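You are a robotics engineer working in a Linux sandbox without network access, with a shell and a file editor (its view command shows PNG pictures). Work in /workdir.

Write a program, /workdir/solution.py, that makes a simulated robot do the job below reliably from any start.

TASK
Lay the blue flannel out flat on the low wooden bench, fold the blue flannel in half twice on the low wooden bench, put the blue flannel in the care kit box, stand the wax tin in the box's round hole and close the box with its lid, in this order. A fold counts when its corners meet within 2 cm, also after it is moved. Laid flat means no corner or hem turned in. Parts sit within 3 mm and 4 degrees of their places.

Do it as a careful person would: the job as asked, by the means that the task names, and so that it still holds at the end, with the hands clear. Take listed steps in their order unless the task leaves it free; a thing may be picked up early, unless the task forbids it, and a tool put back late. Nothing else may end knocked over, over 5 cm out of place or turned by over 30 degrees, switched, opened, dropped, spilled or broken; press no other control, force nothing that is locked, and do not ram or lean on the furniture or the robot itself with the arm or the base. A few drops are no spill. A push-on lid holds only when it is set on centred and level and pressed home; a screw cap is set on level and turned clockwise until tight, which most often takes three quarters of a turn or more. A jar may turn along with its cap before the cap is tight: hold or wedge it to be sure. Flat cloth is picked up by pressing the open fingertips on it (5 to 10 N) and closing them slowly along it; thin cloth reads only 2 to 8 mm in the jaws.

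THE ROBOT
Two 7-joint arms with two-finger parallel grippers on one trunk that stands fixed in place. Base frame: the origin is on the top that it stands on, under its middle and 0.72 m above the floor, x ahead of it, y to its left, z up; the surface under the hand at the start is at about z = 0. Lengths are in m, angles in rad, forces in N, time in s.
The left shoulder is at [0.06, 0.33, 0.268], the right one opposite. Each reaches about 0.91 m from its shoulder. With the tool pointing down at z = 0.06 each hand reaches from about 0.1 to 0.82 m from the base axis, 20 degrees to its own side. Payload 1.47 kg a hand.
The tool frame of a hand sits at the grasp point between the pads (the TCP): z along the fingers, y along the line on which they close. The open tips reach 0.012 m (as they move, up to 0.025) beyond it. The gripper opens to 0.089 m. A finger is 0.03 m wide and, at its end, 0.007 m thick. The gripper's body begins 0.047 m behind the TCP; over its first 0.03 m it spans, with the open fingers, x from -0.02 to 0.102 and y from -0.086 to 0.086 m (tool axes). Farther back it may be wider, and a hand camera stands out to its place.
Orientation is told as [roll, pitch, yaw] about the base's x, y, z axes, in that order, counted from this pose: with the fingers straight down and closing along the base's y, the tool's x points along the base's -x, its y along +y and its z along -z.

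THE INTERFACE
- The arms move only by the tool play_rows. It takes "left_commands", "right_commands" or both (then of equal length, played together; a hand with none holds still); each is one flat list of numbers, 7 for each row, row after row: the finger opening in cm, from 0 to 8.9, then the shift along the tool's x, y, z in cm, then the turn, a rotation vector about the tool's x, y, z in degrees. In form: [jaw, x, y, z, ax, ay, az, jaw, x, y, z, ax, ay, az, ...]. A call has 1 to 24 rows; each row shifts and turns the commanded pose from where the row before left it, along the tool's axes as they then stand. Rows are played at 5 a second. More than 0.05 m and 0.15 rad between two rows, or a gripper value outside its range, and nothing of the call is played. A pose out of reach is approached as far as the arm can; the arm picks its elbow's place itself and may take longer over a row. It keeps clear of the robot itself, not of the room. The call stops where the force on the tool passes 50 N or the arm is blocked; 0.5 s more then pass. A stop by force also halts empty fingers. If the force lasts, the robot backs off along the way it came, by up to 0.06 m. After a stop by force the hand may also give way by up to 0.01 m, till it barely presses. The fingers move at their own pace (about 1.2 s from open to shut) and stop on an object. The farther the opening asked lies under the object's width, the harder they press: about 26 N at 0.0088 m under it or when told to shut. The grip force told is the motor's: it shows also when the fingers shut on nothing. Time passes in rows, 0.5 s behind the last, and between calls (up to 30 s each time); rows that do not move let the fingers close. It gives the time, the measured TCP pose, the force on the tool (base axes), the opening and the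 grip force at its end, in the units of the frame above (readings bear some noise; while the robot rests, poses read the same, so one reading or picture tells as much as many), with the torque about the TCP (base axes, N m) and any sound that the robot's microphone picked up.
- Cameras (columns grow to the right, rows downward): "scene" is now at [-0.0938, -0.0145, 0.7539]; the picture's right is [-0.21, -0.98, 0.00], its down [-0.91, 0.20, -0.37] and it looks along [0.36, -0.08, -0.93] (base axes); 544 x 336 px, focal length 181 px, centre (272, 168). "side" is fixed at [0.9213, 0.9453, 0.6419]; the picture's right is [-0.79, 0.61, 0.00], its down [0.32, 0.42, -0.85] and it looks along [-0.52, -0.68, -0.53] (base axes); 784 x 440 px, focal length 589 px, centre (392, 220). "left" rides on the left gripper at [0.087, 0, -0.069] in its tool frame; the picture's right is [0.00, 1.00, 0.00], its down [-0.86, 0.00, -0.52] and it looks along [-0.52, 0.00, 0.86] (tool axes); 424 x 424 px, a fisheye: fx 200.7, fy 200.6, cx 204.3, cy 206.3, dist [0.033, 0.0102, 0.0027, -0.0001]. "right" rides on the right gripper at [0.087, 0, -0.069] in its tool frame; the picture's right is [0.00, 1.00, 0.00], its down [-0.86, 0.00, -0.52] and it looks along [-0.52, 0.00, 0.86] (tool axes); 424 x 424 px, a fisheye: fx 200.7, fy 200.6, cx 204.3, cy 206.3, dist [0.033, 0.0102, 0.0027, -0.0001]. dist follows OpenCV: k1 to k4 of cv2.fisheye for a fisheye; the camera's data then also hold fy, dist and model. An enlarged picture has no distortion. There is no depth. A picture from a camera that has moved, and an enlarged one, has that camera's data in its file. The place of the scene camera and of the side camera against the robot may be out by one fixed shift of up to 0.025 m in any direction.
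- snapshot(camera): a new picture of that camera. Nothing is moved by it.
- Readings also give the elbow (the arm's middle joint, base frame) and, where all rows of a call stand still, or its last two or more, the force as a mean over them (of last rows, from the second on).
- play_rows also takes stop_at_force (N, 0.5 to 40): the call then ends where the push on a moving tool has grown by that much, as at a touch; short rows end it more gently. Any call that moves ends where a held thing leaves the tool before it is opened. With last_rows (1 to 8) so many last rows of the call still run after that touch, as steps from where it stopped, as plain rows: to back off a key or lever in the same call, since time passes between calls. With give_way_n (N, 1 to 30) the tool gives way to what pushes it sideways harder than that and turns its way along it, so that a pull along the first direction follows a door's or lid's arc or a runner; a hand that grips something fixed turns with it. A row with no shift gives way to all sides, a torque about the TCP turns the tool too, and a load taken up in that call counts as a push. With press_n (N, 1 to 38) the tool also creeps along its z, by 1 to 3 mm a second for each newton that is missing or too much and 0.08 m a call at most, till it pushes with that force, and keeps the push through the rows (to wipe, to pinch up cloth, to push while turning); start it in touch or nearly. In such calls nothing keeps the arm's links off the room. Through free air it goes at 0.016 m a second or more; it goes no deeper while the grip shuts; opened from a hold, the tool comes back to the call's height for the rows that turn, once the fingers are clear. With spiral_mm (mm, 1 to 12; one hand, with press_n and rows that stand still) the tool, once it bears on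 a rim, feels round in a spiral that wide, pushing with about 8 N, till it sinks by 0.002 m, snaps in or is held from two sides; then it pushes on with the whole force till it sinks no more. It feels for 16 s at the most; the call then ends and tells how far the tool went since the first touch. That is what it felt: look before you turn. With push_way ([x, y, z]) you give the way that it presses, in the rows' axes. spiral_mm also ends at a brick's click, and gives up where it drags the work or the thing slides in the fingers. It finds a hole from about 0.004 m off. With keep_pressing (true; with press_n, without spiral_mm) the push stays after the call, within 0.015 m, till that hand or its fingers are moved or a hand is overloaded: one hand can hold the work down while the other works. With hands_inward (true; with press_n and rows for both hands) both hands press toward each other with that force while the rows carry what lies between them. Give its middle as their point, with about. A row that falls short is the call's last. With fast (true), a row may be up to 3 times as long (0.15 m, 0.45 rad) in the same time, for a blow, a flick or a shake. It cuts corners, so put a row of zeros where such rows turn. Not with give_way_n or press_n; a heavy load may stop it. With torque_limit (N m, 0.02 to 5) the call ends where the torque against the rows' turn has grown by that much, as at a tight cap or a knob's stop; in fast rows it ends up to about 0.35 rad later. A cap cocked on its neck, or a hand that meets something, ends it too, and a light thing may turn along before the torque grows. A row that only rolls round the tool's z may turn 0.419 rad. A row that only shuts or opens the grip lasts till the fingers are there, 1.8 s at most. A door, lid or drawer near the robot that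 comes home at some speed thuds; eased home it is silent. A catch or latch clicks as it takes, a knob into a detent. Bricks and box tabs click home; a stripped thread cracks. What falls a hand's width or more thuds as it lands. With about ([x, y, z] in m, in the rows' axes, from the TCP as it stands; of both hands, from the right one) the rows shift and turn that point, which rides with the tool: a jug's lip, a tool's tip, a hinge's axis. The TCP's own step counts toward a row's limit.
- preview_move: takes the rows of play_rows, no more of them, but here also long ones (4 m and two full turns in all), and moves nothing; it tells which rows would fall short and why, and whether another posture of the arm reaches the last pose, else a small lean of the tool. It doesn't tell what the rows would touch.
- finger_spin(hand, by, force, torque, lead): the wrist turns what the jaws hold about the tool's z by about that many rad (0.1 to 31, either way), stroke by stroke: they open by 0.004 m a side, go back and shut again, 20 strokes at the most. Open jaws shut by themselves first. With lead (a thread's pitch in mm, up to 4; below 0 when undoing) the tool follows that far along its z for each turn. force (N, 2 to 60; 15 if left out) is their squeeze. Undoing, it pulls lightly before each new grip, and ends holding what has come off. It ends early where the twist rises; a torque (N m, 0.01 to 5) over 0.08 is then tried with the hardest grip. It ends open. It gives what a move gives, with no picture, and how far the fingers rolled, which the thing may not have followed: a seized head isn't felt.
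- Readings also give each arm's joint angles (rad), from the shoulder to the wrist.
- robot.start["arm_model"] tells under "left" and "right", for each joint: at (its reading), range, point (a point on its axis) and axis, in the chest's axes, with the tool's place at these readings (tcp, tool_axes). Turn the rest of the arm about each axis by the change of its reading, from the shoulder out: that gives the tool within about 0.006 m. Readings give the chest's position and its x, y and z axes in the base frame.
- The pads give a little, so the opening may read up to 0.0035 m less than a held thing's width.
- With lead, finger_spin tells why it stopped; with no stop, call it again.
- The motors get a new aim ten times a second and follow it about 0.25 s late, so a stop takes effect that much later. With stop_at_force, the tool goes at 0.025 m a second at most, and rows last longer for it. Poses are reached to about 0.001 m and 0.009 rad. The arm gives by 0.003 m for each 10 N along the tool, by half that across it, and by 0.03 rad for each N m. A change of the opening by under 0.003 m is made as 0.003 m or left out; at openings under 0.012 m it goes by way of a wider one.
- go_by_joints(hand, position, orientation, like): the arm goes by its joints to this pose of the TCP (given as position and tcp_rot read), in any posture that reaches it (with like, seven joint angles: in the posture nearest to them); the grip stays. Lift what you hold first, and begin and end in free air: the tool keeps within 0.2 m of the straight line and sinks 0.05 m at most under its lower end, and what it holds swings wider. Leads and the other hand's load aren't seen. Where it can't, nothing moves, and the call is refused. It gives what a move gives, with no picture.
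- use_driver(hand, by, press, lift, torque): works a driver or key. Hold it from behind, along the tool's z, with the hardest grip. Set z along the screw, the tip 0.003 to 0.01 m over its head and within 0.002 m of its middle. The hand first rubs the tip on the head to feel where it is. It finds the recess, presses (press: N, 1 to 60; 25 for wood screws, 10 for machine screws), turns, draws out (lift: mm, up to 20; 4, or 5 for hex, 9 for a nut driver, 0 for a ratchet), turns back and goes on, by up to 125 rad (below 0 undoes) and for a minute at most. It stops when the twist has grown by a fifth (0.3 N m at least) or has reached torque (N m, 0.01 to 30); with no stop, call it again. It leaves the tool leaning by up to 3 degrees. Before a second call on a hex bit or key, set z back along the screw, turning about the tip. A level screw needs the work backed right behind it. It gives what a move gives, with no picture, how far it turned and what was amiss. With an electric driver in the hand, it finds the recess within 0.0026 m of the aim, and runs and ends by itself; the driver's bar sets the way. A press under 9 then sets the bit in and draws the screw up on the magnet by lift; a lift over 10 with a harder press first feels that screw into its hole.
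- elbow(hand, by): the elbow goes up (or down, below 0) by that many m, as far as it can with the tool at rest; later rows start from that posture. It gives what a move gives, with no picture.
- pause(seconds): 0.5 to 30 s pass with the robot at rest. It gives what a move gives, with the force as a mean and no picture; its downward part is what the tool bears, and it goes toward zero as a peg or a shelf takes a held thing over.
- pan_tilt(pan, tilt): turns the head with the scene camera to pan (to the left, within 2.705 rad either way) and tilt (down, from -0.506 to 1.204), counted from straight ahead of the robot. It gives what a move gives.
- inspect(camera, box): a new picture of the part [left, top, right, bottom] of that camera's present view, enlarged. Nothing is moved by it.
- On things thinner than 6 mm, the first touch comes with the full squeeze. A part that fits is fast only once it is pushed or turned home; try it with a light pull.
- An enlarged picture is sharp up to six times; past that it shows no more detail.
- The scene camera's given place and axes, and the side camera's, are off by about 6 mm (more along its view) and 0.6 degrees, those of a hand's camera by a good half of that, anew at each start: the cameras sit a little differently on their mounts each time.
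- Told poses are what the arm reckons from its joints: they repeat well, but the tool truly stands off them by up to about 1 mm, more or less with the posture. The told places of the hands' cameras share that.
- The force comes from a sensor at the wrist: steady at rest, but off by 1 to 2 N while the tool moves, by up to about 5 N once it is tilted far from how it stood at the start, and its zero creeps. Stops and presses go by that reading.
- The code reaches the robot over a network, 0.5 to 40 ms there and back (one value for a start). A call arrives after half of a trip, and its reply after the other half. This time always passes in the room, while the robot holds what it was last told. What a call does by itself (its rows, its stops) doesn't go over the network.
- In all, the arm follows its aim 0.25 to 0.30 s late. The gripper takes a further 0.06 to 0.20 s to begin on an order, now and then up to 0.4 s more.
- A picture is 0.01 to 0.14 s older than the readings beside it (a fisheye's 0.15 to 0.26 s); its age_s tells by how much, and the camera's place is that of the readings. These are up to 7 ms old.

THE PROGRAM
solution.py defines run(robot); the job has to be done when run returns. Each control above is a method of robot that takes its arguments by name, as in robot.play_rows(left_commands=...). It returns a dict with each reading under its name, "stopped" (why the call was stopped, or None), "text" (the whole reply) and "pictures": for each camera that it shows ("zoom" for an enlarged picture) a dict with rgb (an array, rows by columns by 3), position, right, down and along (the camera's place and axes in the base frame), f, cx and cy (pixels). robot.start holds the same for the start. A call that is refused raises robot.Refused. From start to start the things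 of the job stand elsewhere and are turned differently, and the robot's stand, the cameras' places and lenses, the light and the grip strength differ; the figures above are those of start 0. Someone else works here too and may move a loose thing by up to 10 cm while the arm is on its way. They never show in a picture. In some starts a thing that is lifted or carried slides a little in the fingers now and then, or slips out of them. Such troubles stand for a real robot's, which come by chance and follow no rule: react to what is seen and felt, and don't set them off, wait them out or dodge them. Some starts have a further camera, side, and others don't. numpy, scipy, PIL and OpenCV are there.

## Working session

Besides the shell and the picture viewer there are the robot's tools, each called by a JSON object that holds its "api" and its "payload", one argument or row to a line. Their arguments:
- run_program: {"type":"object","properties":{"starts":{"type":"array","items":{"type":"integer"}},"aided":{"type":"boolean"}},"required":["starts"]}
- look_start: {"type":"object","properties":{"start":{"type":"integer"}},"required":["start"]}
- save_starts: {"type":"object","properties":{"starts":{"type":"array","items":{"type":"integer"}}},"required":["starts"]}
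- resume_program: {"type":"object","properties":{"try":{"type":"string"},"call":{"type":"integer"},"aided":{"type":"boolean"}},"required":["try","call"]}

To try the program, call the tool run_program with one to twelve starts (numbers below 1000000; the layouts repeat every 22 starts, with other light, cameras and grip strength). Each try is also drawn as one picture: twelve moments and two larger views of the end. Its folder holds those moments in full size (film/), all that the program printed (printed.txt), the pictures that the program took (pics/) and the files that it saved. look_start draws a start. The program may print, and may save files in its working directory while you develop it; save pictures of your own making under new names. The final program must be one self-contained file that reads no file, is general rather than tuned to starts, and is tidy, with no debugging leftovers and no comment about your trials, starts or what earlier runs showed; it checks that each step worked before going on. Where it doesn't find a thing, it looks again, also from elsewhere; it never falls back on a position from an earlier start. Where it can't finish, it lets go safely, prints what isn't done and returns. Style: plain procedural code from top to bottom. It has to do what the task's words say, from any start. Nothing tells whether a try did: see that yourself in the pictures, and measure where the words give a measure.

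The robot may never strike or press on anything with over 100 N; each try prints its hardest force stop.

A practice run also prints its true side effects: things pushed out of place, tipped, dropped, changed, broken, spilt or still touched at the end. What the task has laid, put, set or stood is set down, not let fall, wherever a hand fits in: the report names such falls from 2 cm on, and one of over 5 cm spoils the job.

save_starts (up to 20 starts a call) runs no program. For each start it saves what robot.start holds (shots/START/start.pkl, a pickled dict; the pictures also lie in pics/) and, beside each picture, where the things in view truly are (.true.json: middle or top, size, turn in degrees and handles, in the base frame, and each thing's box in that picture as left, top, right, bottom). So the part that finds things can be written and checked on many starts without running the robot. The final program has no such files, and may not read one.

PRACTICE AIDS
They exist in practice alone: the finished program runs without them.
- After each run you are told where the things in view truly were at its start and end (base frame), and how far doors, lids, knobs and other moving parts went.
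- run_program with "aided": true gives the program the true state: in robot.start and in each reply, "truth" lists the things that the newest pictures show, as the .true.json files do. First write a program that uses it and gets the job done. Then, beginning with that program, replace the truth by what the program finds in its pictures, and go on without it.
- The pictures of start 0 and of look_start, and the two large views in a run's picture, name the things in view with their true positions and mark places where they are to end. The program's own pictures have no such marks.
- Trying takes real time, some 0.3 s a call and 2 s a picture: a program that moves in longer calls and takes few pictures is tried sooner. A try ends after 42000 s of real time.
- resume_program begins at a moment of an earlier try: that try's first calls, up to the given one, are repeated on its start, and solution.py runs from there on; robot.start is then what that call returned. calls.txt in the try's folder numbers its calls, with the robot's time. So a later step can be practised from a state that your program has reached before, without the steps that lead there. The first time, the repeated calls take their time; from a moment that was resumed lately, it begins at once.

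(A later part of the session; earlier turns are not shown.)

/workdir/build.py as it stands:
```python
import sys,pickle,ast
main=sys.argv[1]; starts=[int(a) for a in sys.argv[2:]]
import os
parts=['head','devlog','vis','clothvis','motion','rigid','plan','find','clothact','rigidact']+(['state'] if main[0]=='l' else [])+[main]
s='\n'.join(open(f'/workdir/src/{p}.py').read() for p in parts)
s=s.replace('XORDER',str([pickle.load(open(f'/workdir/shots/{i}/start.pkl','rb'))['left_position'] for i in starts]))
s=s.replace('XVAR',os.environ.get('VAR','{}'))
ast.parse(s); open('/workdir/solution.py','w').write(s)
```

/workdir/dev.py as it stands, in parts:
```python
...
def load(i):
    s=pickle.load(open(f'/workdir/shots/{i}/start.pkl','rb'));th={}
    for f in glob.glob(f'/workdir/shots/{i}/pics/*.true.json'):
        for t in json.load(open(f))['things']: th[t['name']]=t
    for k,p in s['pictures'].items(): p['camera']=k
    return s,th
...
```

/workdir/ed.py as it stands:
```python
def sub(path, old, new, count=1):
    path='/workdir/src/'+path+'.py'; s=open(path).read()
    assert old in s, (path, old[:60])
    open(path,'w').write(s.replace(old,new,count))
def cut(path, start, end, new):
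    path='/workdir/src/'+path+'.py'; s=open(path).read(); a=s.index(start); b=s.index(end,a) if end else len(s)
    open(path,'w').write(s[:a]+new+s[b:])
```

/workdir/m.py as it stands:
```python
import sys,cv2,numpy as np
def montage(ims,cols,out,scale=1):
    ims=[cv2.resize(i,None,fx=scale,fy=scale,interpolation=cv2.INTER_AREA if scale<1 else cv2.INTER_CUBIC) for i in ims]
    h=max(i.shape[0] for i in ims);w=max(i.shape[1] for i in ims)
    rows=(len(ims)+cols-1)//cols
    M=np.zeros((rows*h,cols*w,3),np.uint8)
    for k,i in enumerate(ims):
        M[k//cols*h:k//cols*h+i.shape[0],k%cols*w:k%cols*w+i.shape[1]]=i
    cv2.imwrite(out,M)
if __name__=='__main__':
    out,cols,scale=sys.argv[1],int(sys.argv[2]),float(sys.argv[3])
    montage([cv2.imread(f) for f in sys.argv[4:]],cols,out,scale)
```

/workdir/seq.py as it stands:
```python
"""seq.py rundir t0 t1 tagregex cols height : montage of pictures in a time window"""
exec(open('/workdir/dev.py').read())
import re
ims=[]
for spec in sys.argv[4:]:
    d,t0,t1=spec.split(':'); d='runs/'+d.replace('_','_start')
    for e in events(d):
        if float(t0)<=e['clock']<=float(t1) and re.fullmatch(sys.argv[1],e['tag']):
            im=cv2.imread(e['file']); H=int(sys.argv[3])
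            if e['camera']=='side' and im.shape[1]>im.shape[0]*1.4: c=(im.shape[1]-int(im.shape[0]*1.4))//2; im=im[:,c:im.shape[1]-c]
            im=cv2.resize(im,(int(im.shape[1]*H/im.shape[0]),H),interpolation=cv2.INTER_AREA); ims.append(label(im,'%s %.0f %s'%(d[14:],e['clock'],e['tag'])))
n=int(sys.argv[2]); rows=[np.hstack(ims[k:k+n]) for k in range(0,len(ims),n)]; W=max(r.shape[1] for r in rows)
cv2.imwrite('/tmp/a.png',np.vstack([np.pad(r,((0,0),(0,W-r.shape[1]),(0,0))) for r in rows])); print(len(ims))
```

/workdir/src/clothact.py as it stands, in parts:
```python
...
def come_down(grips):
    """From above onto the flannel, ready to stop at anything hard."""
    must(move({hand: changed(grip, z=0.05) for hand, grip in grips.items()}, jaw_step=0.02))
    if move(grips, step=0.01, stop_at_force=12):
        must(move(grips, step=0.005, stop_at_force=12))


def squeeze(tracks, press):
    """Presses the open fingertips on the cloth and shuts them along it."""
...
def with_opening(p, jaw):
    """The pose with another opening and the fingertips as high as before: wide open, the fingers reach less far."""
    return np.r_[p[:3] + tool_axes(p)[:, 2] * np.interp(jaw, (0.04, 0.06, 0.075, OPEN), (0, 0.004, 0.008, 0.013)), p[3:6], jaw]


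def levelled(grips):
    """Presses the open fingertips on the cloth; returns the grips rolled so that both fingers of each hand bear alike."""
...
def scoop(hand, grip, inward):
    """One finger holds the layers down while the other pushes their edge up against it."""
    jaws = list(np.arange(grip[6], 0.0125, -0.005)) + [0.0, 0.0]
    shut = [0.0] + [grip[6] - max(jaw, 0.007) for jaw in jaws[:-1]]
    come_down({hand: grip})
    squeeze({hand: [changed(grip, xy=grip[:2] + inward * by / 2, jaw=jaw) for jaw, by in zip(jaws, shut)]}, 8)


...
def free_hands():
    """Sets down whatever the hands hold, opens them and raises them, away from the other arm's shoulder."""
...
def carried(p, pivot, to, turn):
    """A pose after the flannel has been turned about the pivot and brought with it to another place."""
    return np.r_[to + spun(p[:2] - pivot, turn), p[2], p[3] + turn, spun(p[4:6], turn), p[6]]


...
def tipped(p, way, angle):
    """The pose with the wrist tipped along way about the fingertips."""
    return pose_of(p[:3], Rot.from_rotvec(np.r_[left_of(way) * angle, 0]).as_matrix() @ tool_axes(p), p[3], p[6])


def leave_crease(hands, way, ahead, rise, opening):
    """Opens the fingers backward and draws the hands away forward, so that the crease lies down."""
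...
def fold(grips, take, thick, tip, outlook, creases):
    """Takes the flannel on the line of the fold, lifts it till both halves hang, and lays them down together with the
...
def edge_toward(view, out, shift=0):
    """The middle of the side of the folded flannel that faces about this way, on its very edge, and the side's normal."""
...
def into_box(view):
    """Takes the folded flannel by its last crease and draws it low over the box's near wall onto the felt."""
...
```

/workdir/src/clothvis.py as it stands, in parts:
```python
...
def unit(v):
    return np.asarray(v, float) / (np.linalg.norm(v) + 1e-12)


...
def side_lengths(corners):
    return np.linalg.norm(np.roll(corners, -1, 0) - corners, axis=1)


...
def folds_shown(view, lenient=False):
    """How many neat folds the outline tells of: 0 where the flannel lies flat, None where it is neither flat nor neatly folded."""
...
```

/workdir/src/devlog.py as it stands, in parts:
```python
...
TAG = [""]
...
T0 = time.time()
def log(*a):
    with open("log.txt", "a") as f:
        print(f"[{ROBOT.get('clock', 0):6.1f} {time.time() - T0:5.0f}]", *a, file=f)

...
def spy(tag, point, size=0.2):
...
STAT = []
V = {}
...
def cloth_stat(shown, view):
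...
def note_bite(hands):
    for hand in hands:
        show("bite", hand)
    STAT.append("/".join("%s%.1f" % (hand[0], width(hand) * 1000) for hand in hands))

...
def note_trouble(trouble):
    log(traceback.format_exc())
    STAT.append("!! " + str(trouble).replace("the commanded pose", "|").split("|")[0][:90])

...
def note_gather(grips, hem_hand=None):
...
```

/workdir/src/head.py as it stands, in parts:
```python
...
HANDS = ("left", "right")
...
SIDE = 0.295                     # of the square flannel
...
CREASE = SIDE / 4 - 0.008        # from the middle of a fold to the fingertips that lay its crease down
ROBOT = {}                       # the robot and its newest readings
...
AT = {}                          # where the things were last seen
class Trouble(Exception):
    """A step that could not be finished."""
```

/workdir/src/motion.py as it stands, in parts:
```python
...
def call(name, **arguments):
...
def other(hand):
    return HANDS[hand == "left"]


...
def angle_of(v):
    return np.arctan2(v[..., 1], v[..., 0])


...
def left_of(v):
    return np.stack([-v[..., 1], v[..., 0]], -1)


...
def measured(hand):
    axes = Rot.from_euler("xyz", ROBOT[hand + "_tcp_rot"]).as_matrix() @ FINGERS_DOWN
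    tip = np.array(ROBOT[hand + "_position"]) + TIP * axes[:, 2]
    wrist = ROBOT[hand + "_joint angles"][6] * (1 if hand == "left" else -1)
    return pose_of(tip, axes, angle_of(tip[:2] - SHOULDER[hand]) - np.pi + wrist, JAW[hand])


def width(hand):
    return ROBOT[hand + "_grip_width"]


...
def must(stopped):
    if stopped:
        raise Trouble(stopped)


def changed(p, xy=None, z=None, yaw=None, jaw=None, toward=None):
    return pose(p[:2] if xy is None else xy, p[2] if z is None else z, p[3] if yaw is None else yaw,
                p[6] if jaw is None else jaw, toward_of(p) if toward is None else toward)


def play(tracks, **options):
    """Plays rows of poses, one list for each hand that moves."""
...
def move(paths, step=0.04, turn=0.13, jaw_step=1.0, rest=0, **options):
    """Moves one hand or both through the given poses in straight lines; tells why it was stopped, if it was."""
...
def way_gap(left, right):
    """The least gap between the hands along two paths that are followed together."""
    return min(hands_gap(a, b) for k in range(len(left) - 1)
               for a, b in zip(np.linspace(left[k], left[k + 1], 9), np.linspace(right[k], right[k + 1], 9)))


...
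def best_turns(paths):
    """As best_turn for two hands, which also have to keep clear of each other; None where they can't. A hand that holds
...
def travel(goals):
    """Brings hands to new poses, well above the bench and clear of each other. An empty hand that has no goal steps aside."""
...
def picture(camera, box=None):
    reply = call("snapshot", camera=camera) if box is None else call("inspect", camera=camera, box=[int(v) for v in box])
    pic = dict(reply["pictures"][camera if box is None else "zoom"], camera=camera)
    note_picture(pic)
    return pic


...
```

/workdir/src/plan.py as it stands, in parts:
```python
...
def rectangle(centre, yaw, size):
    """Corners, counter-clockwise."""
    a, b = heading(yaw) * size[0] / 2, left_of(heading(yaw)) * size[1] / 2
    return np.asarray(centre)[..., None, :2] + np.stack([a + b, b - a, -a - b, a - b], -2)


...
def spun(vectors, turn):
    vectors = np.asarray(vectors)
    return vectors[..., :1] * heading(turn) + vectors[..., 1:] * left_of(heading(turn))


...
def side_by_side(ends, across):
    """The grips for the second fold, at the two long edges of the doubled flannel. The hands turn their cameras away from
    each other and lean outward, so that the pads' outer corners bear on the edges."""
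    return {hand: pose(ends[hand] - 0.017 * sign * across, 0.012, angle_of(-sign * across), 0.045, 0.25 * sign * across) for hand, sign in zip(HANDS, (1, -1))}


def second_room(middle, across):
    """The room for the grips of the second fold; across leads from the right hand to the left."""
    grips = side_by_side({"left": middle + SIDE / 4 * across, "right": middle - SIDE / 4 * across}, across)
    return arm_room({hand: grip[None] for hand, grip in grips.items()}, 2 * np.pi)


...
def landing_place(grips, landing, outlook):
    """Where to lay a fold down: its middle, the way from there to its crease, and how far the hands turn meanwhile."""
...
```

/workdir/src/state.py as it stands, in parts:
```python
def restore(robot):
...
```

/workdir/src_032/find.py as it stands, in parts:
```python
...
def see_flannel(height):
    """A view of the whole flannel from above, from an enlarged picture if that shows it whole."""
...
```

View /tmp/a.png

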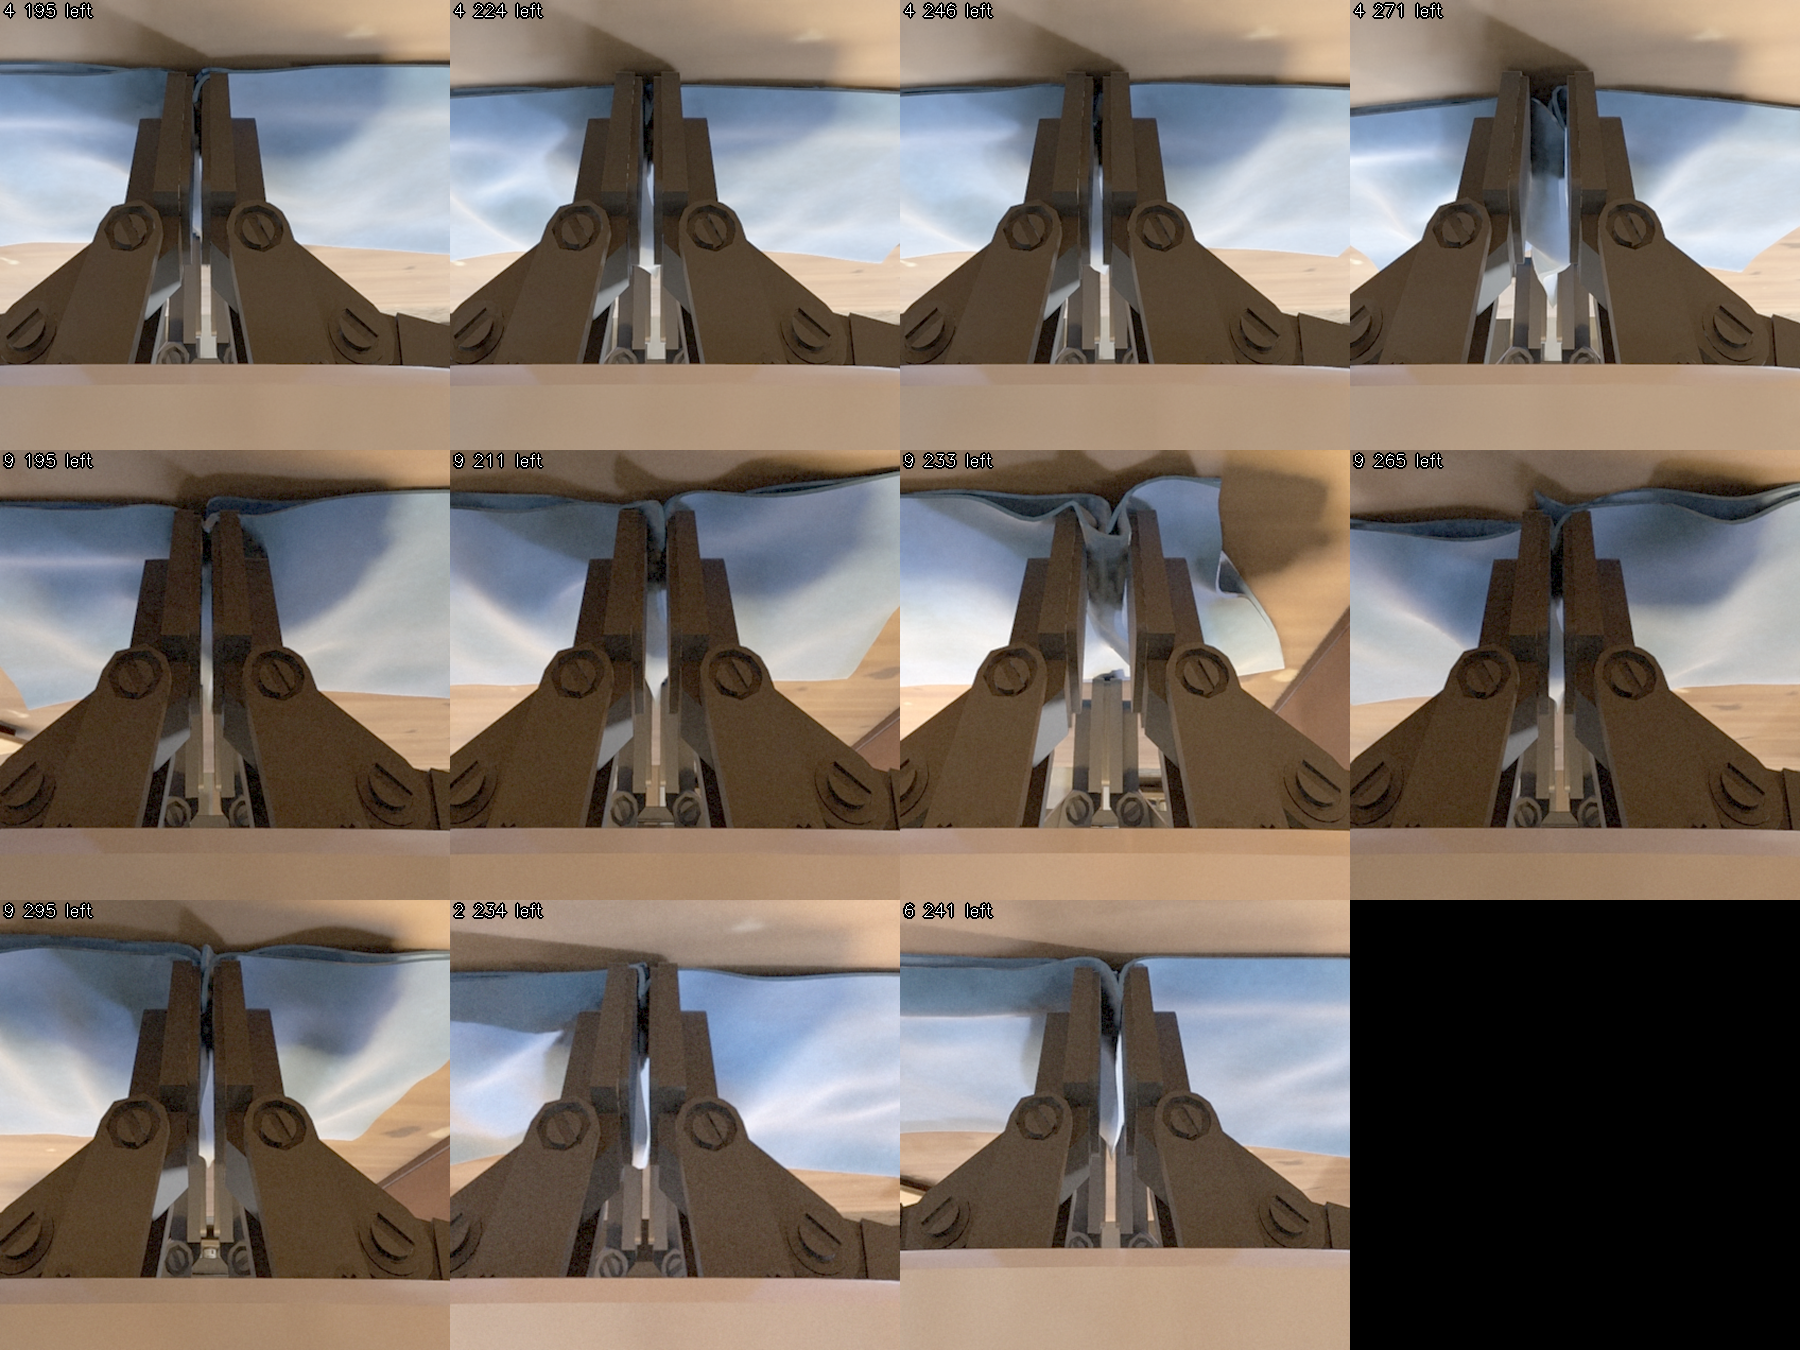

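```bash
cd /workdir; cat > src/l5.py <<'E'

def fold_necked(view):
    crease, hem = (edge_toward(view, sign * AT["creases"][0], V["u"] * left_of(AT["creases"][0]))[0] for sign in (1, -1))
    middle, across = (crease + hem) / 2, unit(hem - crease)
    hem_hand = "left" if second_room(middle, across) > second_room(middle, -across) else "right"
    ends = {hem_hand: hem, other(hem_hand): crease}
    grips = side_by_side(ends, unit(ends["left"] - ends["right"]))
    lean = V["lean"]
    grips[other(hem_hand)][6] = V["crease"]
    flat = changed(grips[hem_hand], xy=hem + (0.015 - V["over"]) * across, z=0.008, jaw=V["open"], toward=V["lean0"] * across)
    grips[hem_hand] = changed(flat, xy=hem + (0.015 * np.cos(lean) - V["depth"]) * across, z=0.0025 + 0.015 * np.sin(lean), toward=lean * across)
    thick, tip, hang = 0.0034, V["tip"], (SIDE - V["open"]) / 2
    landing = ((hang + 0.08, hang + 0.029, 0), (hang - 0.01, hang - 0.015, 0.3 * tip), (0.025, 0.019 + thick, tip), (0, 0.008 + thick, tip))
    middle, way, turn = landing_place(grips, landing, before_box)
    pivot, crease, paths = (grips["left"][:2] + grips["right"][:2]) / 2, middle + (CREASE - (V["open"] - 0.045) / 2) * way, {}
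    for hand, grip in grips.items():
        higher = (0.015 * np.sin(lean) - 0.0037) * (hand == hem_hand)
        down = [tipped(changed(carried(grip, pivot, crease - behind * way, turn), z=z + higher, jaw=0), way, t) for behind, z, t in landing]
        top = changed(grip, z=down[0][2], jaw=0)
        paths[hand] = np.array([flat if hand == hem_hand else grip, grip, top, carried(top, pivot, (pivot + crease - landing[0][0] * way) / 2, turn / 2)] + down)
    paths = best_turns(paths)
    if paths is None:
        raise Trouble("the hands have no room to fold")
    log("fold paths", paths, way_gap(paths["left"], paths["right"]))
    STAT.append("way%.0f turn%.0f" % (np.degrees(angle_of(way)), np.degrees(turn)))
    travel({hand: changed(path[0], z=0.1) for hand, path in paths.items()})
    grips = {hand: path[0] for hand, path in paths.items()}
    come_down({hand: with_opening(grip, grip[6]) for hand, grip in grips.items()})
    level = levelled(grips)
    rows = round(V["open"] / 0.01)
    play({hand: [with_opening(grip, jaw) for jaw in (grip[6], *np.linspace(grip[6], V["gap"] if hand == hem_hand else 0.013, rows), V["gap"] * (hand == hem_hand))] for hand, grip in level.items()}, press_n=7)
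    note_gather(grips, hem_hand)
    spy("fold ridge", np.r_[hem, 0.02], 0.1)
    neck = changed(paths[hem_hand][1], jaw=V["gap"])
    must(move({hem_hand: [changed(measured(hem_hand), z=0.006), neck]}, turn=0.1))
    note_gather(grips, hem_hand)
    must(move({hem_hand: changed(neck, jaw=0)}, rest=2))
    for _ in range(2):
        if ROBOT[hem_hand + "_grasp_force"] < 15:
            call("pause", seconds=0.6)
    note_bite(HANDS)
    note_gather(grips, hem_hand)
    spy("fold pinched", np.r_[hem, 0.02], 0.1)
    AT["flannel"], AT["creases"] = middle, [spun(AT["creases"][0], turn), way]
    must(move({hand: path[2:5] for hand, path in paths.items()}, step=0.025, rest=2))
    note_bite(paths)
    TAG[0] = "gathered"; picture(hem_hand, (110, 150, 310, 350))
    spy("fold top", np.mean([path[4][:3] for path in paths.values()], 0) - [0, 0, 0.06], 0.18)
    must(move({hand: path[5:] for hand, path in paths.items()}, step=0.02))
    spy("fold landed", np.r_[middle, 0.01], 0.15)
    leave_crease(HANDS, way, V["open"] / 2 + 0.013, 0.006, 0.036)
    spy("fold left", np.r_[middle, 0.01], 0.15)


def run(robot):
    restore(robot)
    V.update({"open": 0.07, "crease": 0.065, "gap": 0.018, "over": 0.012, "depth": 0.008, "lean": 0.35, "lean0": 0.0, "tip": 0.55, "u": 0, "box": 0, "inside": 0.032})
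    V.update(XVAR)
    try:
        view = see_flannel(0.33)
        fold_necked(view)
        if type(robot).__name__ == "Mock": robot.cloth = rectangle(AT["flannel"], angle_of(AT["creases"][0]), (0.148, 0.148))
        view = see_flannel(0.26); cloth_stat(folds_shown(view), view)
        if V["box"]:
            into_box(view)
            view = see_flannel(0.26); cloth_stat(folds_shown(view), view)
    except Trouble as e:
        note_trouble(e); free_hands()
    log("STAT", *STAT)
    print(*STAT, "real", round(time.time() - T0))
E
python3 build.py l5 4 && python3 mock.py 4 | tail -2; grep -A17 "fold paths" /tmp/mock4/log.txt | cut -c1-150; python3 -c "
import pickle; s=pickle.load(open('shots/4/start.pkl','rb')); print([j['range'] for j in s['arm_model']['left']['joints']] if 'joints' in s['arm_model']['left'] else s['arm_model']['left'])"
```

```text
4 way23 turn-15 sym-144,-144,152,152 sym-144,-144,152,152 l4.0/r4.0 sym-144,-144,152,152 l4.0/r4.0 
 32s s2 a0.26 [148 148 148 148] o0.99 z10:
[   3.7     1] fold paths {'left': array([[ 0.3563,  0.1625,  0.008 , -0.9085,  0.    ,  0.    ,  0.07  ],
       [ 0.3544,  0.1649,  0.0076, -0.9085, -0.276 , -0.2152,  0.07  ],
       [ 0.3544,  0.1649,  0.1429, -0.9085, -0.276 , -0.2152,  0.    ],
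       [ 0.2993,  0.0977,  0.1429, -1.0394, -0.3017, -0.1773,  0.    ],
       [ 0.2448,  0.0294,  0.1429, -1.1703, -0.3223, -0.1364,  0.    ],
       [ 0.3277,  0.0645,  0.0989, -1.1411, -0.3854,  0.0086,  0.    ],
       [ 0.3991,  0.0947,  0.0238, -1.0706, -0.5438,  0.3415,  0.    ],
       [ 0.4221,  0.1044,  0.0128, -1.0706, -0.5438,  0.3415,  0.    ]]), 'right': array([[ 0.4394,  0.0559,  0.012 , -4.0501,  0.1972,  0.1537,  0.06
       [ 0.4394,  0.0559,  0.012 , -4.0501,  0.1972,  0.1537,  0.065 ],
       [ 0.4394,  0.0559,  0.1415, -4.0501,  0.1972,  0.1537,  0.    ],
       [ 0.3694, -0.0215,  0.1415, -4.181 ,  0.2155,  0.1267,  0.    ],
       [ 0.2987, -0.098 ,  0.1415, -4.3119,  0.2302,  0.0975,  0.    ],
       [ 0.3816, -0.0629,  0.0975, -4.3327,  0.1683,  0.2467,  0.    ],
       [ 0.453 , -0.0327,  0.0224, -4.3828,  0.0323,  0.5979,  0.    ],
       [ 0.476 , -0.0229,  0.0114, -4.3828,  0.0323,  0.5979,  0.    ]])} 0.04966124907563046
[  10.4     1] twist {'left': np.float64(0.0), 'right': np.float64(0.0)}
[  11.7     1] twist {'left': np.float64(0.0), 'right': np.float64(0.0)}
[  14.0     1] gathered left [ 0.3563  0.1625  0.008  -0.9085  0.     -0.      0.018 ] F [0.0, 0.0, 0.0] w 0.018000000000000002 25 q [np.float64(0.514
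{'at': [-0.76568, -0.52674, 0.25587, 2.15478, 0.12793, 1.50063, 2.59077], 'range': [[-3.05433, 3.05433], [-2.02458, 2.05949], [-3.05433, 3.05433], [-0.05236, 3.15905], [-3.05433, 3.05433], [-1.65806, 3.10669], [-3.05433, 3.05433]], 'point': [[0.06, 0.33, 0.0], [0.06, 0.33, 0.0], [-0.0462, 0.2279, 0.2533], [-0.0053, 0.2488, 0.2788], [0.2953, 0.4225, 0.3312], [0.2953, 0.4225, 0.3312], [0.36, 0.4623, 0.2342]], 'axis': [[0.0, 0.0, -1.0], [-0.6931, 0.7209, 0.0], [0.3624, 0.3485, -0.8644], [-0.5128, 0.8491, 0.1273], [-0.8491, -0.5234, 0.0709], [-0.5247, 0.8513, 0.0], [0.0007, 0.0004, 1.0]], 'slides': [False, False, False, False, False, False, False], 'tcp': [0.3599, 0.4622, 0.0844], 'tool_axes': [[-1.0, -0.0016, 0.0007], [-0.0016, 1.0, -0.0004], [-0.0007, -0.0004, -1.0]]}
```

{"api": "resume_program", "payload": {
  "try": "033_start4",
  "call": 112,
  "aided": true
}}

```text
start 4: the program ran to its end; ended at 217 s after 30 calls; force stops 0; side effects: none; picture: runs/035_start4/film.png
truly, at the start (base frame, m): blue flannel middle [0.422, 0.048, 0.018], its own corners [[0.391, -0.03, 0.001], [0.489, 0.018, 0.002], [0.463, 0.152, 0.001], [0.304, 0.021, 0.003]], 30% lying open; low wooden bench top [0.297, 0.17, 0.0], turned 45.0 degrees; care kit box inside top [0.711, 0.23, 0.005], turned 45.0 degrees; red wax tin middle [0.112, -0.02, 0.016], turned 52.0 degrees; maple box lid middle [0.215, -0.185, 0.018], turned 138.0 degrees
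truly, at the end (base frame, m): blue flannel middle [0.409, 0.015, 0.004], its own corners [[0.308, 0.038, 0.001], [0.323, 0.058, 0.005], [0.324, 0.065, 0.004], [0.318, 0.051, 0.007]], 27% lying open; low wooden bench top [0.297, 0.17, 0.0], turned 45.0 degrees; care kit box inside top [0.711, 0.23, 0.005], turned 45.0 degrees; red wax tin middle [0.112, -0.02, 0.016], turned 52.0 degrees; maple box lid middle [0.215, -0.185, 0.018], turned 138.0 degrees; care kit box middle [0.686, 0.254, 0.022], turned 45.0 degrees
way23 turn-15 sym125,-120,-127,119 sym129,-120,-125,124 l2.9/r4.3 sym129,-116,-119,120 l2.9/r4.3 
 217s sNone a0.28 [32] o0.27 z23: real 530
```

```bash
cd /workdir; cat > lab.sh <<'E'
#!/bin/bash
N=$(ls -d runs/* | tail -1); n=${N#runs/}; python3 seq.py "${1:-gathered|fold.*|zoom|box landed|scoop.*}" ${2:-5} ${3:-380} ${n/_start/_}:${4:-180}:900; grep "true \[\[\|stopped\|fell" $N/log.txt | cut -c1-170; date
E
./lab.sh
```

```text
10
[ 195.7   250] fold ridge true [[0.263, 0.075, 0.001], [0.457, 0.225, 0.001], [0.461, 0.23, 0.002], [0.267, 0.079, 0.003]] 0.031 0.42
[ 198.6   314] fold pinched true [[0.262, 0.07, 0.001], [0.452, 0.225, 0.001], [0.451, 0.23, 0.001], [0.267, 0.077, 0.002]] 0.036 0.42
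[ 202.9   395] fold top true [[0.236, 0.008, 0.009], [0.237, 0.022, 0.029], [0.242, 0.028, 0.028], [0.23, 0.019, 0.028]] 0.173 0.07
[ 206.3   462] fold landed true [[0.308, 0.038, 0.001], [0.324, 0.059, 0.004], [0.324, 0.065, 0.003], [0.318, 0.051, 0.007]] 0.039 0.25
[ 210.6   507] fold left true [[0.308, 0.038, 0.001], [0.323, 0.058, 0.005], [0.324, 0.065, 0.004], [0.318, 0.051, 0.007]] 0.023 0.27
[ 216.8   530] seen None true [[0.308, 0.038, 0.001], [0.323, 0.058, 0.005], [0.324, 0.065, 0.004], [0.318, 0.051, 0.007]] 0.27 0.023
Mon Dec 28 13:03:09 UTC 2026
```

View /tmp/a.png

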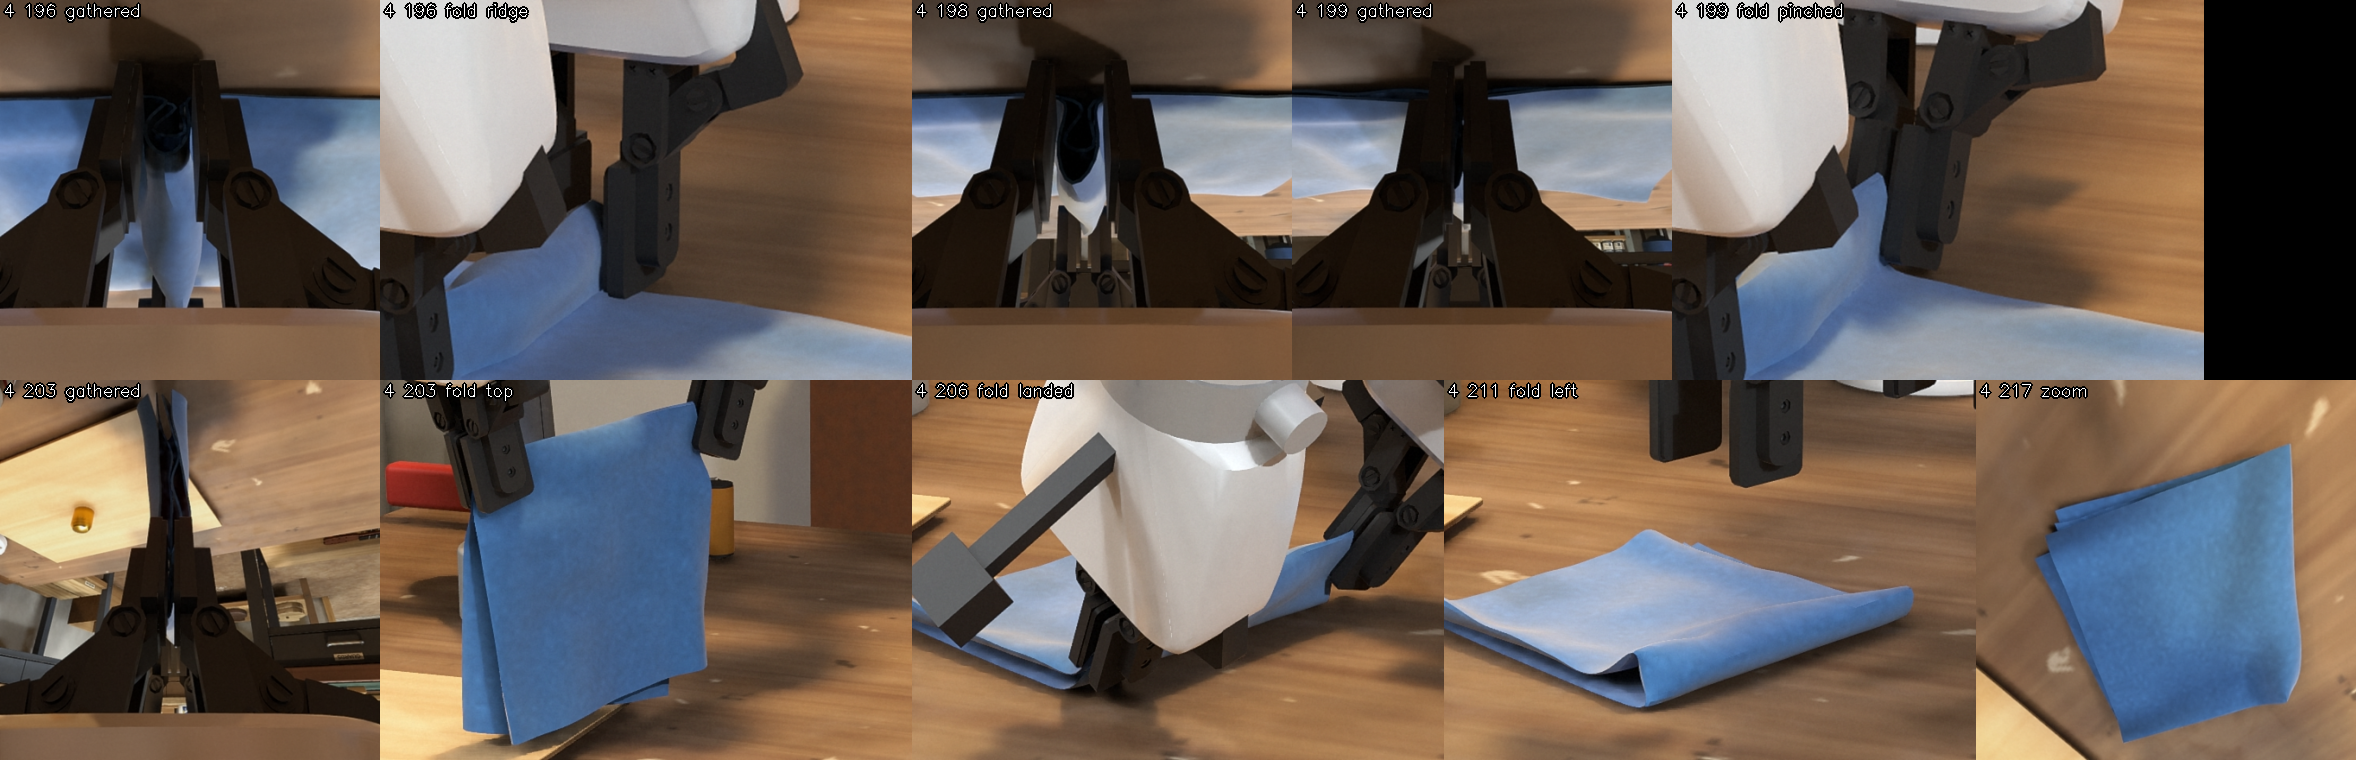

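```bash
cd /workdir; cat > /tmp/f2.py <<'E'
exec(open('/workdir/dev.py').read())
import re
for r in ('032','033'):
  for s in range(12):
    d='runs/%s_start%d'%(r,s)
    L=open(d+'/log.txt').read()
    ms=list(re.finditer(r'\[ *([\d.]+) +\d+\] (seen \w+|fold top|fold landed|fold pinched) true (\[\[.*?\]\])',L))
    for k,m in enumerate(ms):
        if m.group(2)=='seen 0' and k+4<len(ms) and ms[k+1].group(2)=='fold pinched':
            oc=np.array(eval(m.group(3)))[:,:2]
            top=np.array(eval(ms[k+2].group(3))); end=np.array(eval(ms[k+4].group(3)))
            def side(o):
                a=unit((o[1]+o[2]-o[0]-o[3])[:2]); return ((o[1]-o[2])[:2]@a*1000).round(),((o[0]-o[3])[:2]@a*1000).round()
            print(r,s,'diag 02-13 %.0f'%(1000*(np.linalg.norm(oc[0]-oc[2])-np.linalg.norm(oc[1]-oc[3]))),(side_lengths(oc)*1000).round(),'top',*side(top),'z',top[:,2]*1000,'end',*side(end))
            break
E
python3 /tmp/f2.py
```

```text
032 5 diag 02-13 1 [298. 291. 297. 295.] top -2.0 -2.0 z [15. 17. 20. 18.] end -1.0 -1.0
033 0 diag 02-13 -1 [296. 283. 294. 296.] top -14.0 2.0 z [16. 41. 23. 17.] end -10.0 7.0
033 1 diag 02-13 22 [297. 287. 287. 296.] top -12.0 -12.0 z [16. 19. 16. 18.] end -7.0 -12.0
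033 2 diag 02-13 14 [294. 288. 298. 295.] top -11.0 -5.0 z [16. 26. 16. 18.] end -6.0 -5.0
033 3 diag 02-13 3 [299. 292. 291. 289.] top 2.0 -8.0 z [19. 24. 17. 17.] end 2.0 -6.0
033 4 diag 02-13 13 [292. 295. 298. 293.] top -8.0 -5.0 z [16. 19. 20. 19.] end -7.0 -6.0
033 5 diag 02-13 18 [296. 293. 285. 296.] top -8.0 -11.0 z [16. 16. 19. 18.] end -6.0 -13.0
033 6 diag 02-13 20 [296. 289. 289. 292.] top -12.0 -9.0 z [15. 23. 18. 23.] end -6.0 -8.0
033 7 diag 02-13 13 [295. 297. 293. 290.] top -8.0 -7.0 z [16. 17. 15. 20.] end -8.0 -6.0
033 9 diag 02-13 15 [290. 295. 294. 295.] top -12.0 -9.0 z [17. 18. 15. 20.] end -9.0 -6.0
```

```bash
cd /workdir; cat > shear.py <<'E'
exec(open('/workdir/dev.py').read())
import re
for r in sys.argv[1:]:
  for d in sorted(glob.glob('runs/%s_start*'%r),key=lambda d:int(d.split('start')[1])):
    L=open(d+'/log.txt').read(); out=[]
    for m in re.finditer(r'\[ *([\d.]+) +\d+\] (seen \w+|taut) true (\[\[.*?\]\])',L):
        oc=np.array(eval(m.group(3)))
        if side_lengths(oc).min()>0.24:
            out.append('%s%.0f'%('T' if m.group(2)=='taut' else '',1000*(np.linalg.norm(oc[0]-oc[2])-np.linalg.norm(oc[1]-oc[3])))+('(%.0f)'%(1000*side_lengths(oc).min())))
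    print(d[5:],*out,'|',*re.findall(r'(?:hem|diag)\w* [lr]\S+',L.split('STAT')[-1]))
E
python3 shear.py 028 029 032 033
```

```text
028_start0 22(255) 22(284) |
028_start1 T21(264) 18(281) 21(289) |
028_start2 T5(259) |
028_start3 |
028_start4 T25(263) 14(266) 15(286) 10(294) T13(260) |
028_start5 T24(264) 20(272) 24(282) 14(290) |
028_start6 25(289) 25(284) T38(257) 17(282) 10(287) 12(287) 12(287) |
028_start7 29(284) 34(283) 4(246) 28(285) |
028_start8 55(258) 63(260) |
028_start9 |
028_start10 T14(265) 13(282) 11(288) 2(291) |
028_start11 T23(263) 20(275) 17(289) T8(263) 5(277) 12(290) 11(288) |
029_start0 21(248) 22(256) 23(285) 14(290) |
029_start1 |
029_start2 |
029_start3 |
029_start4 21(284) 16(282) 18(289) 18(287) |
029_start5 T48(241) 18(274) 13(279) 1(265) 14(265) -5(256) -2(259) |
029_start6 23(244) 14(291) 10(288) |
029_start7 |
029_start8 44(247) 58(255) 42(258) 52(256) |
029_start9 |
029_start10 |
029_start11 T22(256) 19(280) 6(289) 9(289) 11(287) 10(287) 13(288) |
032_start0 T19(248) 30(280) -13(280) 50(280) -22(288) 43(281) 12(248) -4(281) 44(279) | diag400 lx:36/r1:36 diag392 l2:42/r0:36 diag377 l3:8/r1:58 diag399 l2:36/r0:36 diag386 l1:50/r3:50 diag403 l2:32/r0:32 diag371 lx:42/r3:64
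032_start1 T22(264) 19(276) -25(281) 46(280) -17(280) 48(280) T36(248) 28(274) 11(273) 26(285) | diag400 l1:36/r3:36 diag397 l2:38/r0:38 diag372 lx:14/r3:64 diag399 l2:36/r0:36 diag385 lx:36/r3:50 diag400 l2:0/r0:36 diag396 l1:6/r3:38
032_start2 22(246) -14(282) 40(280) -33(283) 44(280) T21(267) 24(282) 11(270) 28(285) | diag385 l1:50/rx:50 diag404 l2:32/r0:32 diag386 l1:26/r3:50 diag380 l2:56/r0:56 diag397 l1:38/r3:38 diag404 l2:0/r0:32 diag394 l1:10/r3:40
032_start3 T365(240) 385(274) T29(247) |
032_start4 T25(262) 20(276) -20(278) 39(275) -25(284) 37(286) T19(263) 20(283) -4(278) 26(286) | diag396 l1:38/r3:38 diag392 l2:44/r0:44 diag374 l1:6/r3:62 diag393 l2:42/r0:42 diag404 l1:32/r3:32 diag403 l2:6/r0:32 diag400 l1:36/r3:36
032_start5 T24(264) 18(277) -17(277) 48(272) 1(291) | diag396 l1:38/r3:38 diag394 l2:40/r0:40 diag369 l1:0/r3:66
032_start6 |
032_start7 3(269) 49(271) -18(287) 43(279) T-1(275) 10(286) -22(281) 42(281) | diag383 l1:52/r3:52 diag400 l2:34/r0:34 diag374 l1:2/r3:62 diag403 l2:32/r0:32 diag407 l1:28/r3:28 diag400 l2:36/r0:36 diag377 l1:42/r3:58
032_start8 25(278) -23(284) 35(281) 17(271) 47(270) T12(266) 17(267) -20(275) | diag404 l1:32/rx:32 diag389 l2:46/r0:46 diag386 l1:48/r3:48 diag412 l2:24/r0:24 diag402 l1:34/r3:34 diag390 l2:6/r0:46
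032_start9 T9(250) 21(276) | diag394 l1:40/r3:32
032_start10 T21(267) 19(282) -15(278) 53(254) 57(241) T14(268) | diag407 l1:22/rx:28 diag392 l2:42/r0:42 diag365 l1:40/r3:70
032_start11 22(267) -34(285) 32(281) | diag392 l1:26/r3:42 diag379 l2:56/r0:26 diag384 l1:52/r3:52
033_start0 T-4(245) 3(271) 6(283) -1(283) | hem276 l2:38/r1:38 hem293 l3:28/r0:28
033_start1 T23(265) 18(276) 19(282) 19(282) 22(287) 22(287) | hem276 l2:38/r1:38 hem297 l2:26/rx:26 hem283 l2:34/r1:18 hem295 l1:2/r0:26
033_start2 25(256) 17(287) 14(288) | hem266 l2:44/r1:44 hem298 l2:26/r3:26
033_start3 T36(260) 14(280) 12(286) 3(289) | hem284 l3:34/r0:34 hem291 l2:30/r1:30
033_start4 T22(262) 17(278) 15(289) 13(292) T7(267) | hem278 l2:46/r1:46 hem303 l2:30/r3:30
033_start5 T25(265) 23(284) 17(289) 18(285) | hem284 l2:42/r1:42 hem300 l2:32/r3:32
033_start6 8(242) 19(289) 20(289) | hem257 lx:58/r1:58 hem294 l1:2/r0:36
033_start7 5(251) 16(290) 13(290) | hem252 l2:60/r1:60 hem296 l1:28/r0:34
033_start8 |
033_start9 32(281) 14(291) 15(290) | hem289 l1:30/r0:30 hem295 l2:26/r3:26
033_start10 T12(261) | hem278 l0:38/r3:24 hem292 l1:10/r0:28 hem282 l0:34/r3:26 hem294 l1:10/r0:28
033_start11 24(267) 16(288) 18(288) 17(288) 17(288) 17(288) 17(288) 17(288) | hem270 l2:42/r1:28 hem299 l2:24/r3:24 hem291 l1:0/r0:30
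```

```bash
cd /workdir; PYTHONPATH=. python3 - <<'E'
from ed import *
cut('l5','    rows = round(V["open"] / 0.01)','    spy("fold pinched"','''    rows = round(V["open"] / 0.01)
    squeeze({hand: [with_opening(grip, jaw) for jaw in (*np.linspace(grip[6], 0.013, rows), 0)] for hand, grip in level.items()}, 7)
    note_gather(grips, hem_hand)
    if width(hem_hand) > 0.0075:
        spy("fold ridge", np.r_[hem, 0.02], 0.1)
        neck = changed(paths[hem_hand][1], jaw=V["gap"])
        must(move({hem_hand: [changed(measured(hem_hand), z=0.005), changed(measured(hem_hand), z=0.006, jaw=V["gap"]), neck]}, turn=0.1))
        must(move({hem_hand: changed(neck, jaw=0)}, rest=2))
        for _ in range(2):
            if ROBOT[hem_hand + "_grasp_force"] < 15:
                call("pause", seconds=0.6)
        note_bite(HANDS)
        note_gather(grips, hem_hand)
    else:
        paths[hem_hand] = np.array([changed(tipped(p, -spun(across, t), lean), z=p[2] - (0.015 * np.sin(lean) - 0.001)) for p, t in zip(paths[hem_hand], (0, 0, 0, turn / 2, turn, turn, turn, turn))])
        log(paths[hem_hand])
''')
E
sed -n '/rows = round/,/fold pinched/p' src/l5.py | tail -4; VAR='{"over":0.018,"depth":0.0145,"crease":0.07}' python3 build.py l5 4 && python3 mock.py 4 | tail -2; tail -14 /tmp/mock4/log.txt | cut -c1-150
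```

```text
    else:
        paths[hem_hand] = np.array([changed(tipped(p, -spun(across, t), lean), z=p[2] - (0.015 * np.sin(lean) - 0.001)) for p, t in zip(paths[hem_hand], (0, 0, 0, turn / 2, turn, turn, turn, turn))])
        log(paths[hem_hand])
    spy("fold pinched", np.r_[hem, 0.02], 0.1)
4 way15 turn-22 l4.0/r4.0 sym-144,-144,152,152 l4.0/r4.0 
 29s s2 a0.26 [148 148 148 148] o0.99 z10:
[  14.2     1] [[ 0.36    0.1578  0.0039 -0.9085  0.276   0.2152  0.07  ]
 [ 0.3584  0.1598  0.0035 -0.9085  0.      0.      0.07  ]
 [ 0.3584  0.1598  0.1388 -0.9085  0.      0.      0.    ]
 [ 0.3128  0.1043  0.1388 -1.1049 -0.     -0.      0.    ]
 [ 0.2682  0.0464  0.1388 -1.3012  0.      0.      0.    ]
 [ 0.355   0.0704  0.0948 -1.2445 -0.0455  0.1481  0.    ]
 [ 0.4297  0.091   0.0197 -1.1083 -0.1846  0.4817  0.    ]
 [ 0.4538  0.0977  0.0087 -1.1083 -0.1846  0.4817  0.    ]]
[  17.9     1] bite left [ 0.2682  0.0464  0.1388 -1.3012  0.     -0.      0.    ] F [0.0, 0.0, 0.0] w 0.004 25 q [np.float64(0.5211336381444481), 0.1
[  17.9     1] bite right [ 0.3033 -0.0806  0.1415 -4.4428  0.241   0.0666  0.    ] F [0.0, 0.0, 0.0] w 0.004 25 q [np.float64(0.7938388402187686), 0.
[  28.9     2] shape share 0.258 [0.1488 0.149  0.149  0.1491] rect 0.149 0.150 gap 0.0012
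[  28.9     2] seen 2 true [[0.5110842933672293, -0.031533013707646815, 0.0], [0.4715330137076473, 0.1110842933672294, 0.0], [0.32891570663277103, 0.0
[  28.9     2] STAT way15 turn-22 l4.0/r4.0 sym-144,-144,152,152 l4.0/r4.0 
 29s s2 a0.26 [148 148 148 148] o0.99 z10:
```

{"api": "resume_program", "payload": {
  "try": "033_start4",
  "call": 112,
  "aided": true
}}

```text
start 4: the program ran to its end; ended at 215 s after 27 calls; force stops 0; side effects: none; picture: runs/036_start4/film.png
truly, at the start (base frame, m): blue flannel middle [0.422, 0.048, 0.018], its own corners [[0.391, -0.03, 0.001], [0.489, 0.018, 0.002], [0.463, 0.152, 0.001], [0.304, 0.021, 0.003]], 30% lying open; low wooden bench top [0.297, 0.17, 0.0], turned 45.0 degrees; care kit box inside top [0.711, 0.23, 0.005], turned 45.0 degrees; red wax tin middle [0.112, -0.02, 0.016], turned 52.0 degrees; maple box lid middle [0.215, -0.185, 0.018], turned 138.0 degrees
truly, at the end (base frame, m): blue flannel middle [0.425, 0.017, 0.005], its own corners [[0.329, 0.056, 0.001], [0.343, 0.065, 0.004], [0.346, 0.073, 0.004], [0.339, 0.064, 0.007]], 27% lying open; low wooden bench top [0.297, 0.17, 0.0], turned 45.0 degrees; care kit box inside top [0.711, 0.23, 0.005], turned 45.0 degrees; red wax tin middle [0.112, -0.02, 0.016], turned 52.0 degrees; maple box lid middle [0.215, -0.185, 0.018], turned 138.0 degrees; care kit box middle [0.686, 0.254, 0.022], turned 45.0 degrees
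way15 turn-22 l4.9/r4.3 sym125,-116,-120,116 l4.3/r4.3 
 215s s2 a0.28 [24] o0.27 z25: real 508
```

```bash
cd /workdir; sed -i 's/^N=\(.*\); python3 seq.py/N=\1; python3 seq.py/' lab.sh; sed -i "s/im=cv2.imread(e\['file'\]); H=/im=cv2.imread(e['file']); im=(255*(im\/255.)**0.55).astype(np.uint8) if e['tag']=='gathered' else im; H=/" seq.py; ./lab.sh "" 4 440
```

```text
7
[ 197.5   287] fold pinched true [[0.263, 0.074, 0.001], [0.454, 0.222, 0.001], [0.455, 0.227, 0.002], [0.269, 0.081, 0.003]] 0.031 0.41
[ 201.3   364] fold top true [[0.261, 0.028, 0.002], [0.261, 0.039, 0.017], [0.267, 0.044, 0.017], [0.255, 0.034, 0.017]] 0.165 0.06
[ 204.8   437] fold landed true [[0.33, 0.057, 0.001], [0.344, 0.065, 0.004], [0.347, 0.073, 0.003], [0.341, 0.065, 0.007]] 0.033 0.25
[ 208.9   484] fold left true [[0.329, 0.056, 0.001], [0.343, 0.065, 0.004], [0.346, 0.073, 0.004], [0.339, 0.064, 0.007]] 0.025 0.27
[ 215.2   508] seen 2 true [[0.329, 0.056, 0.001], [0.343, 0.065, 0.004], [0.346, 0.073, 0.004], [0.339, 0.064, 0.007]] 0.27 0.025
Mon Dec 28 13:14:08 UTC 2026
```

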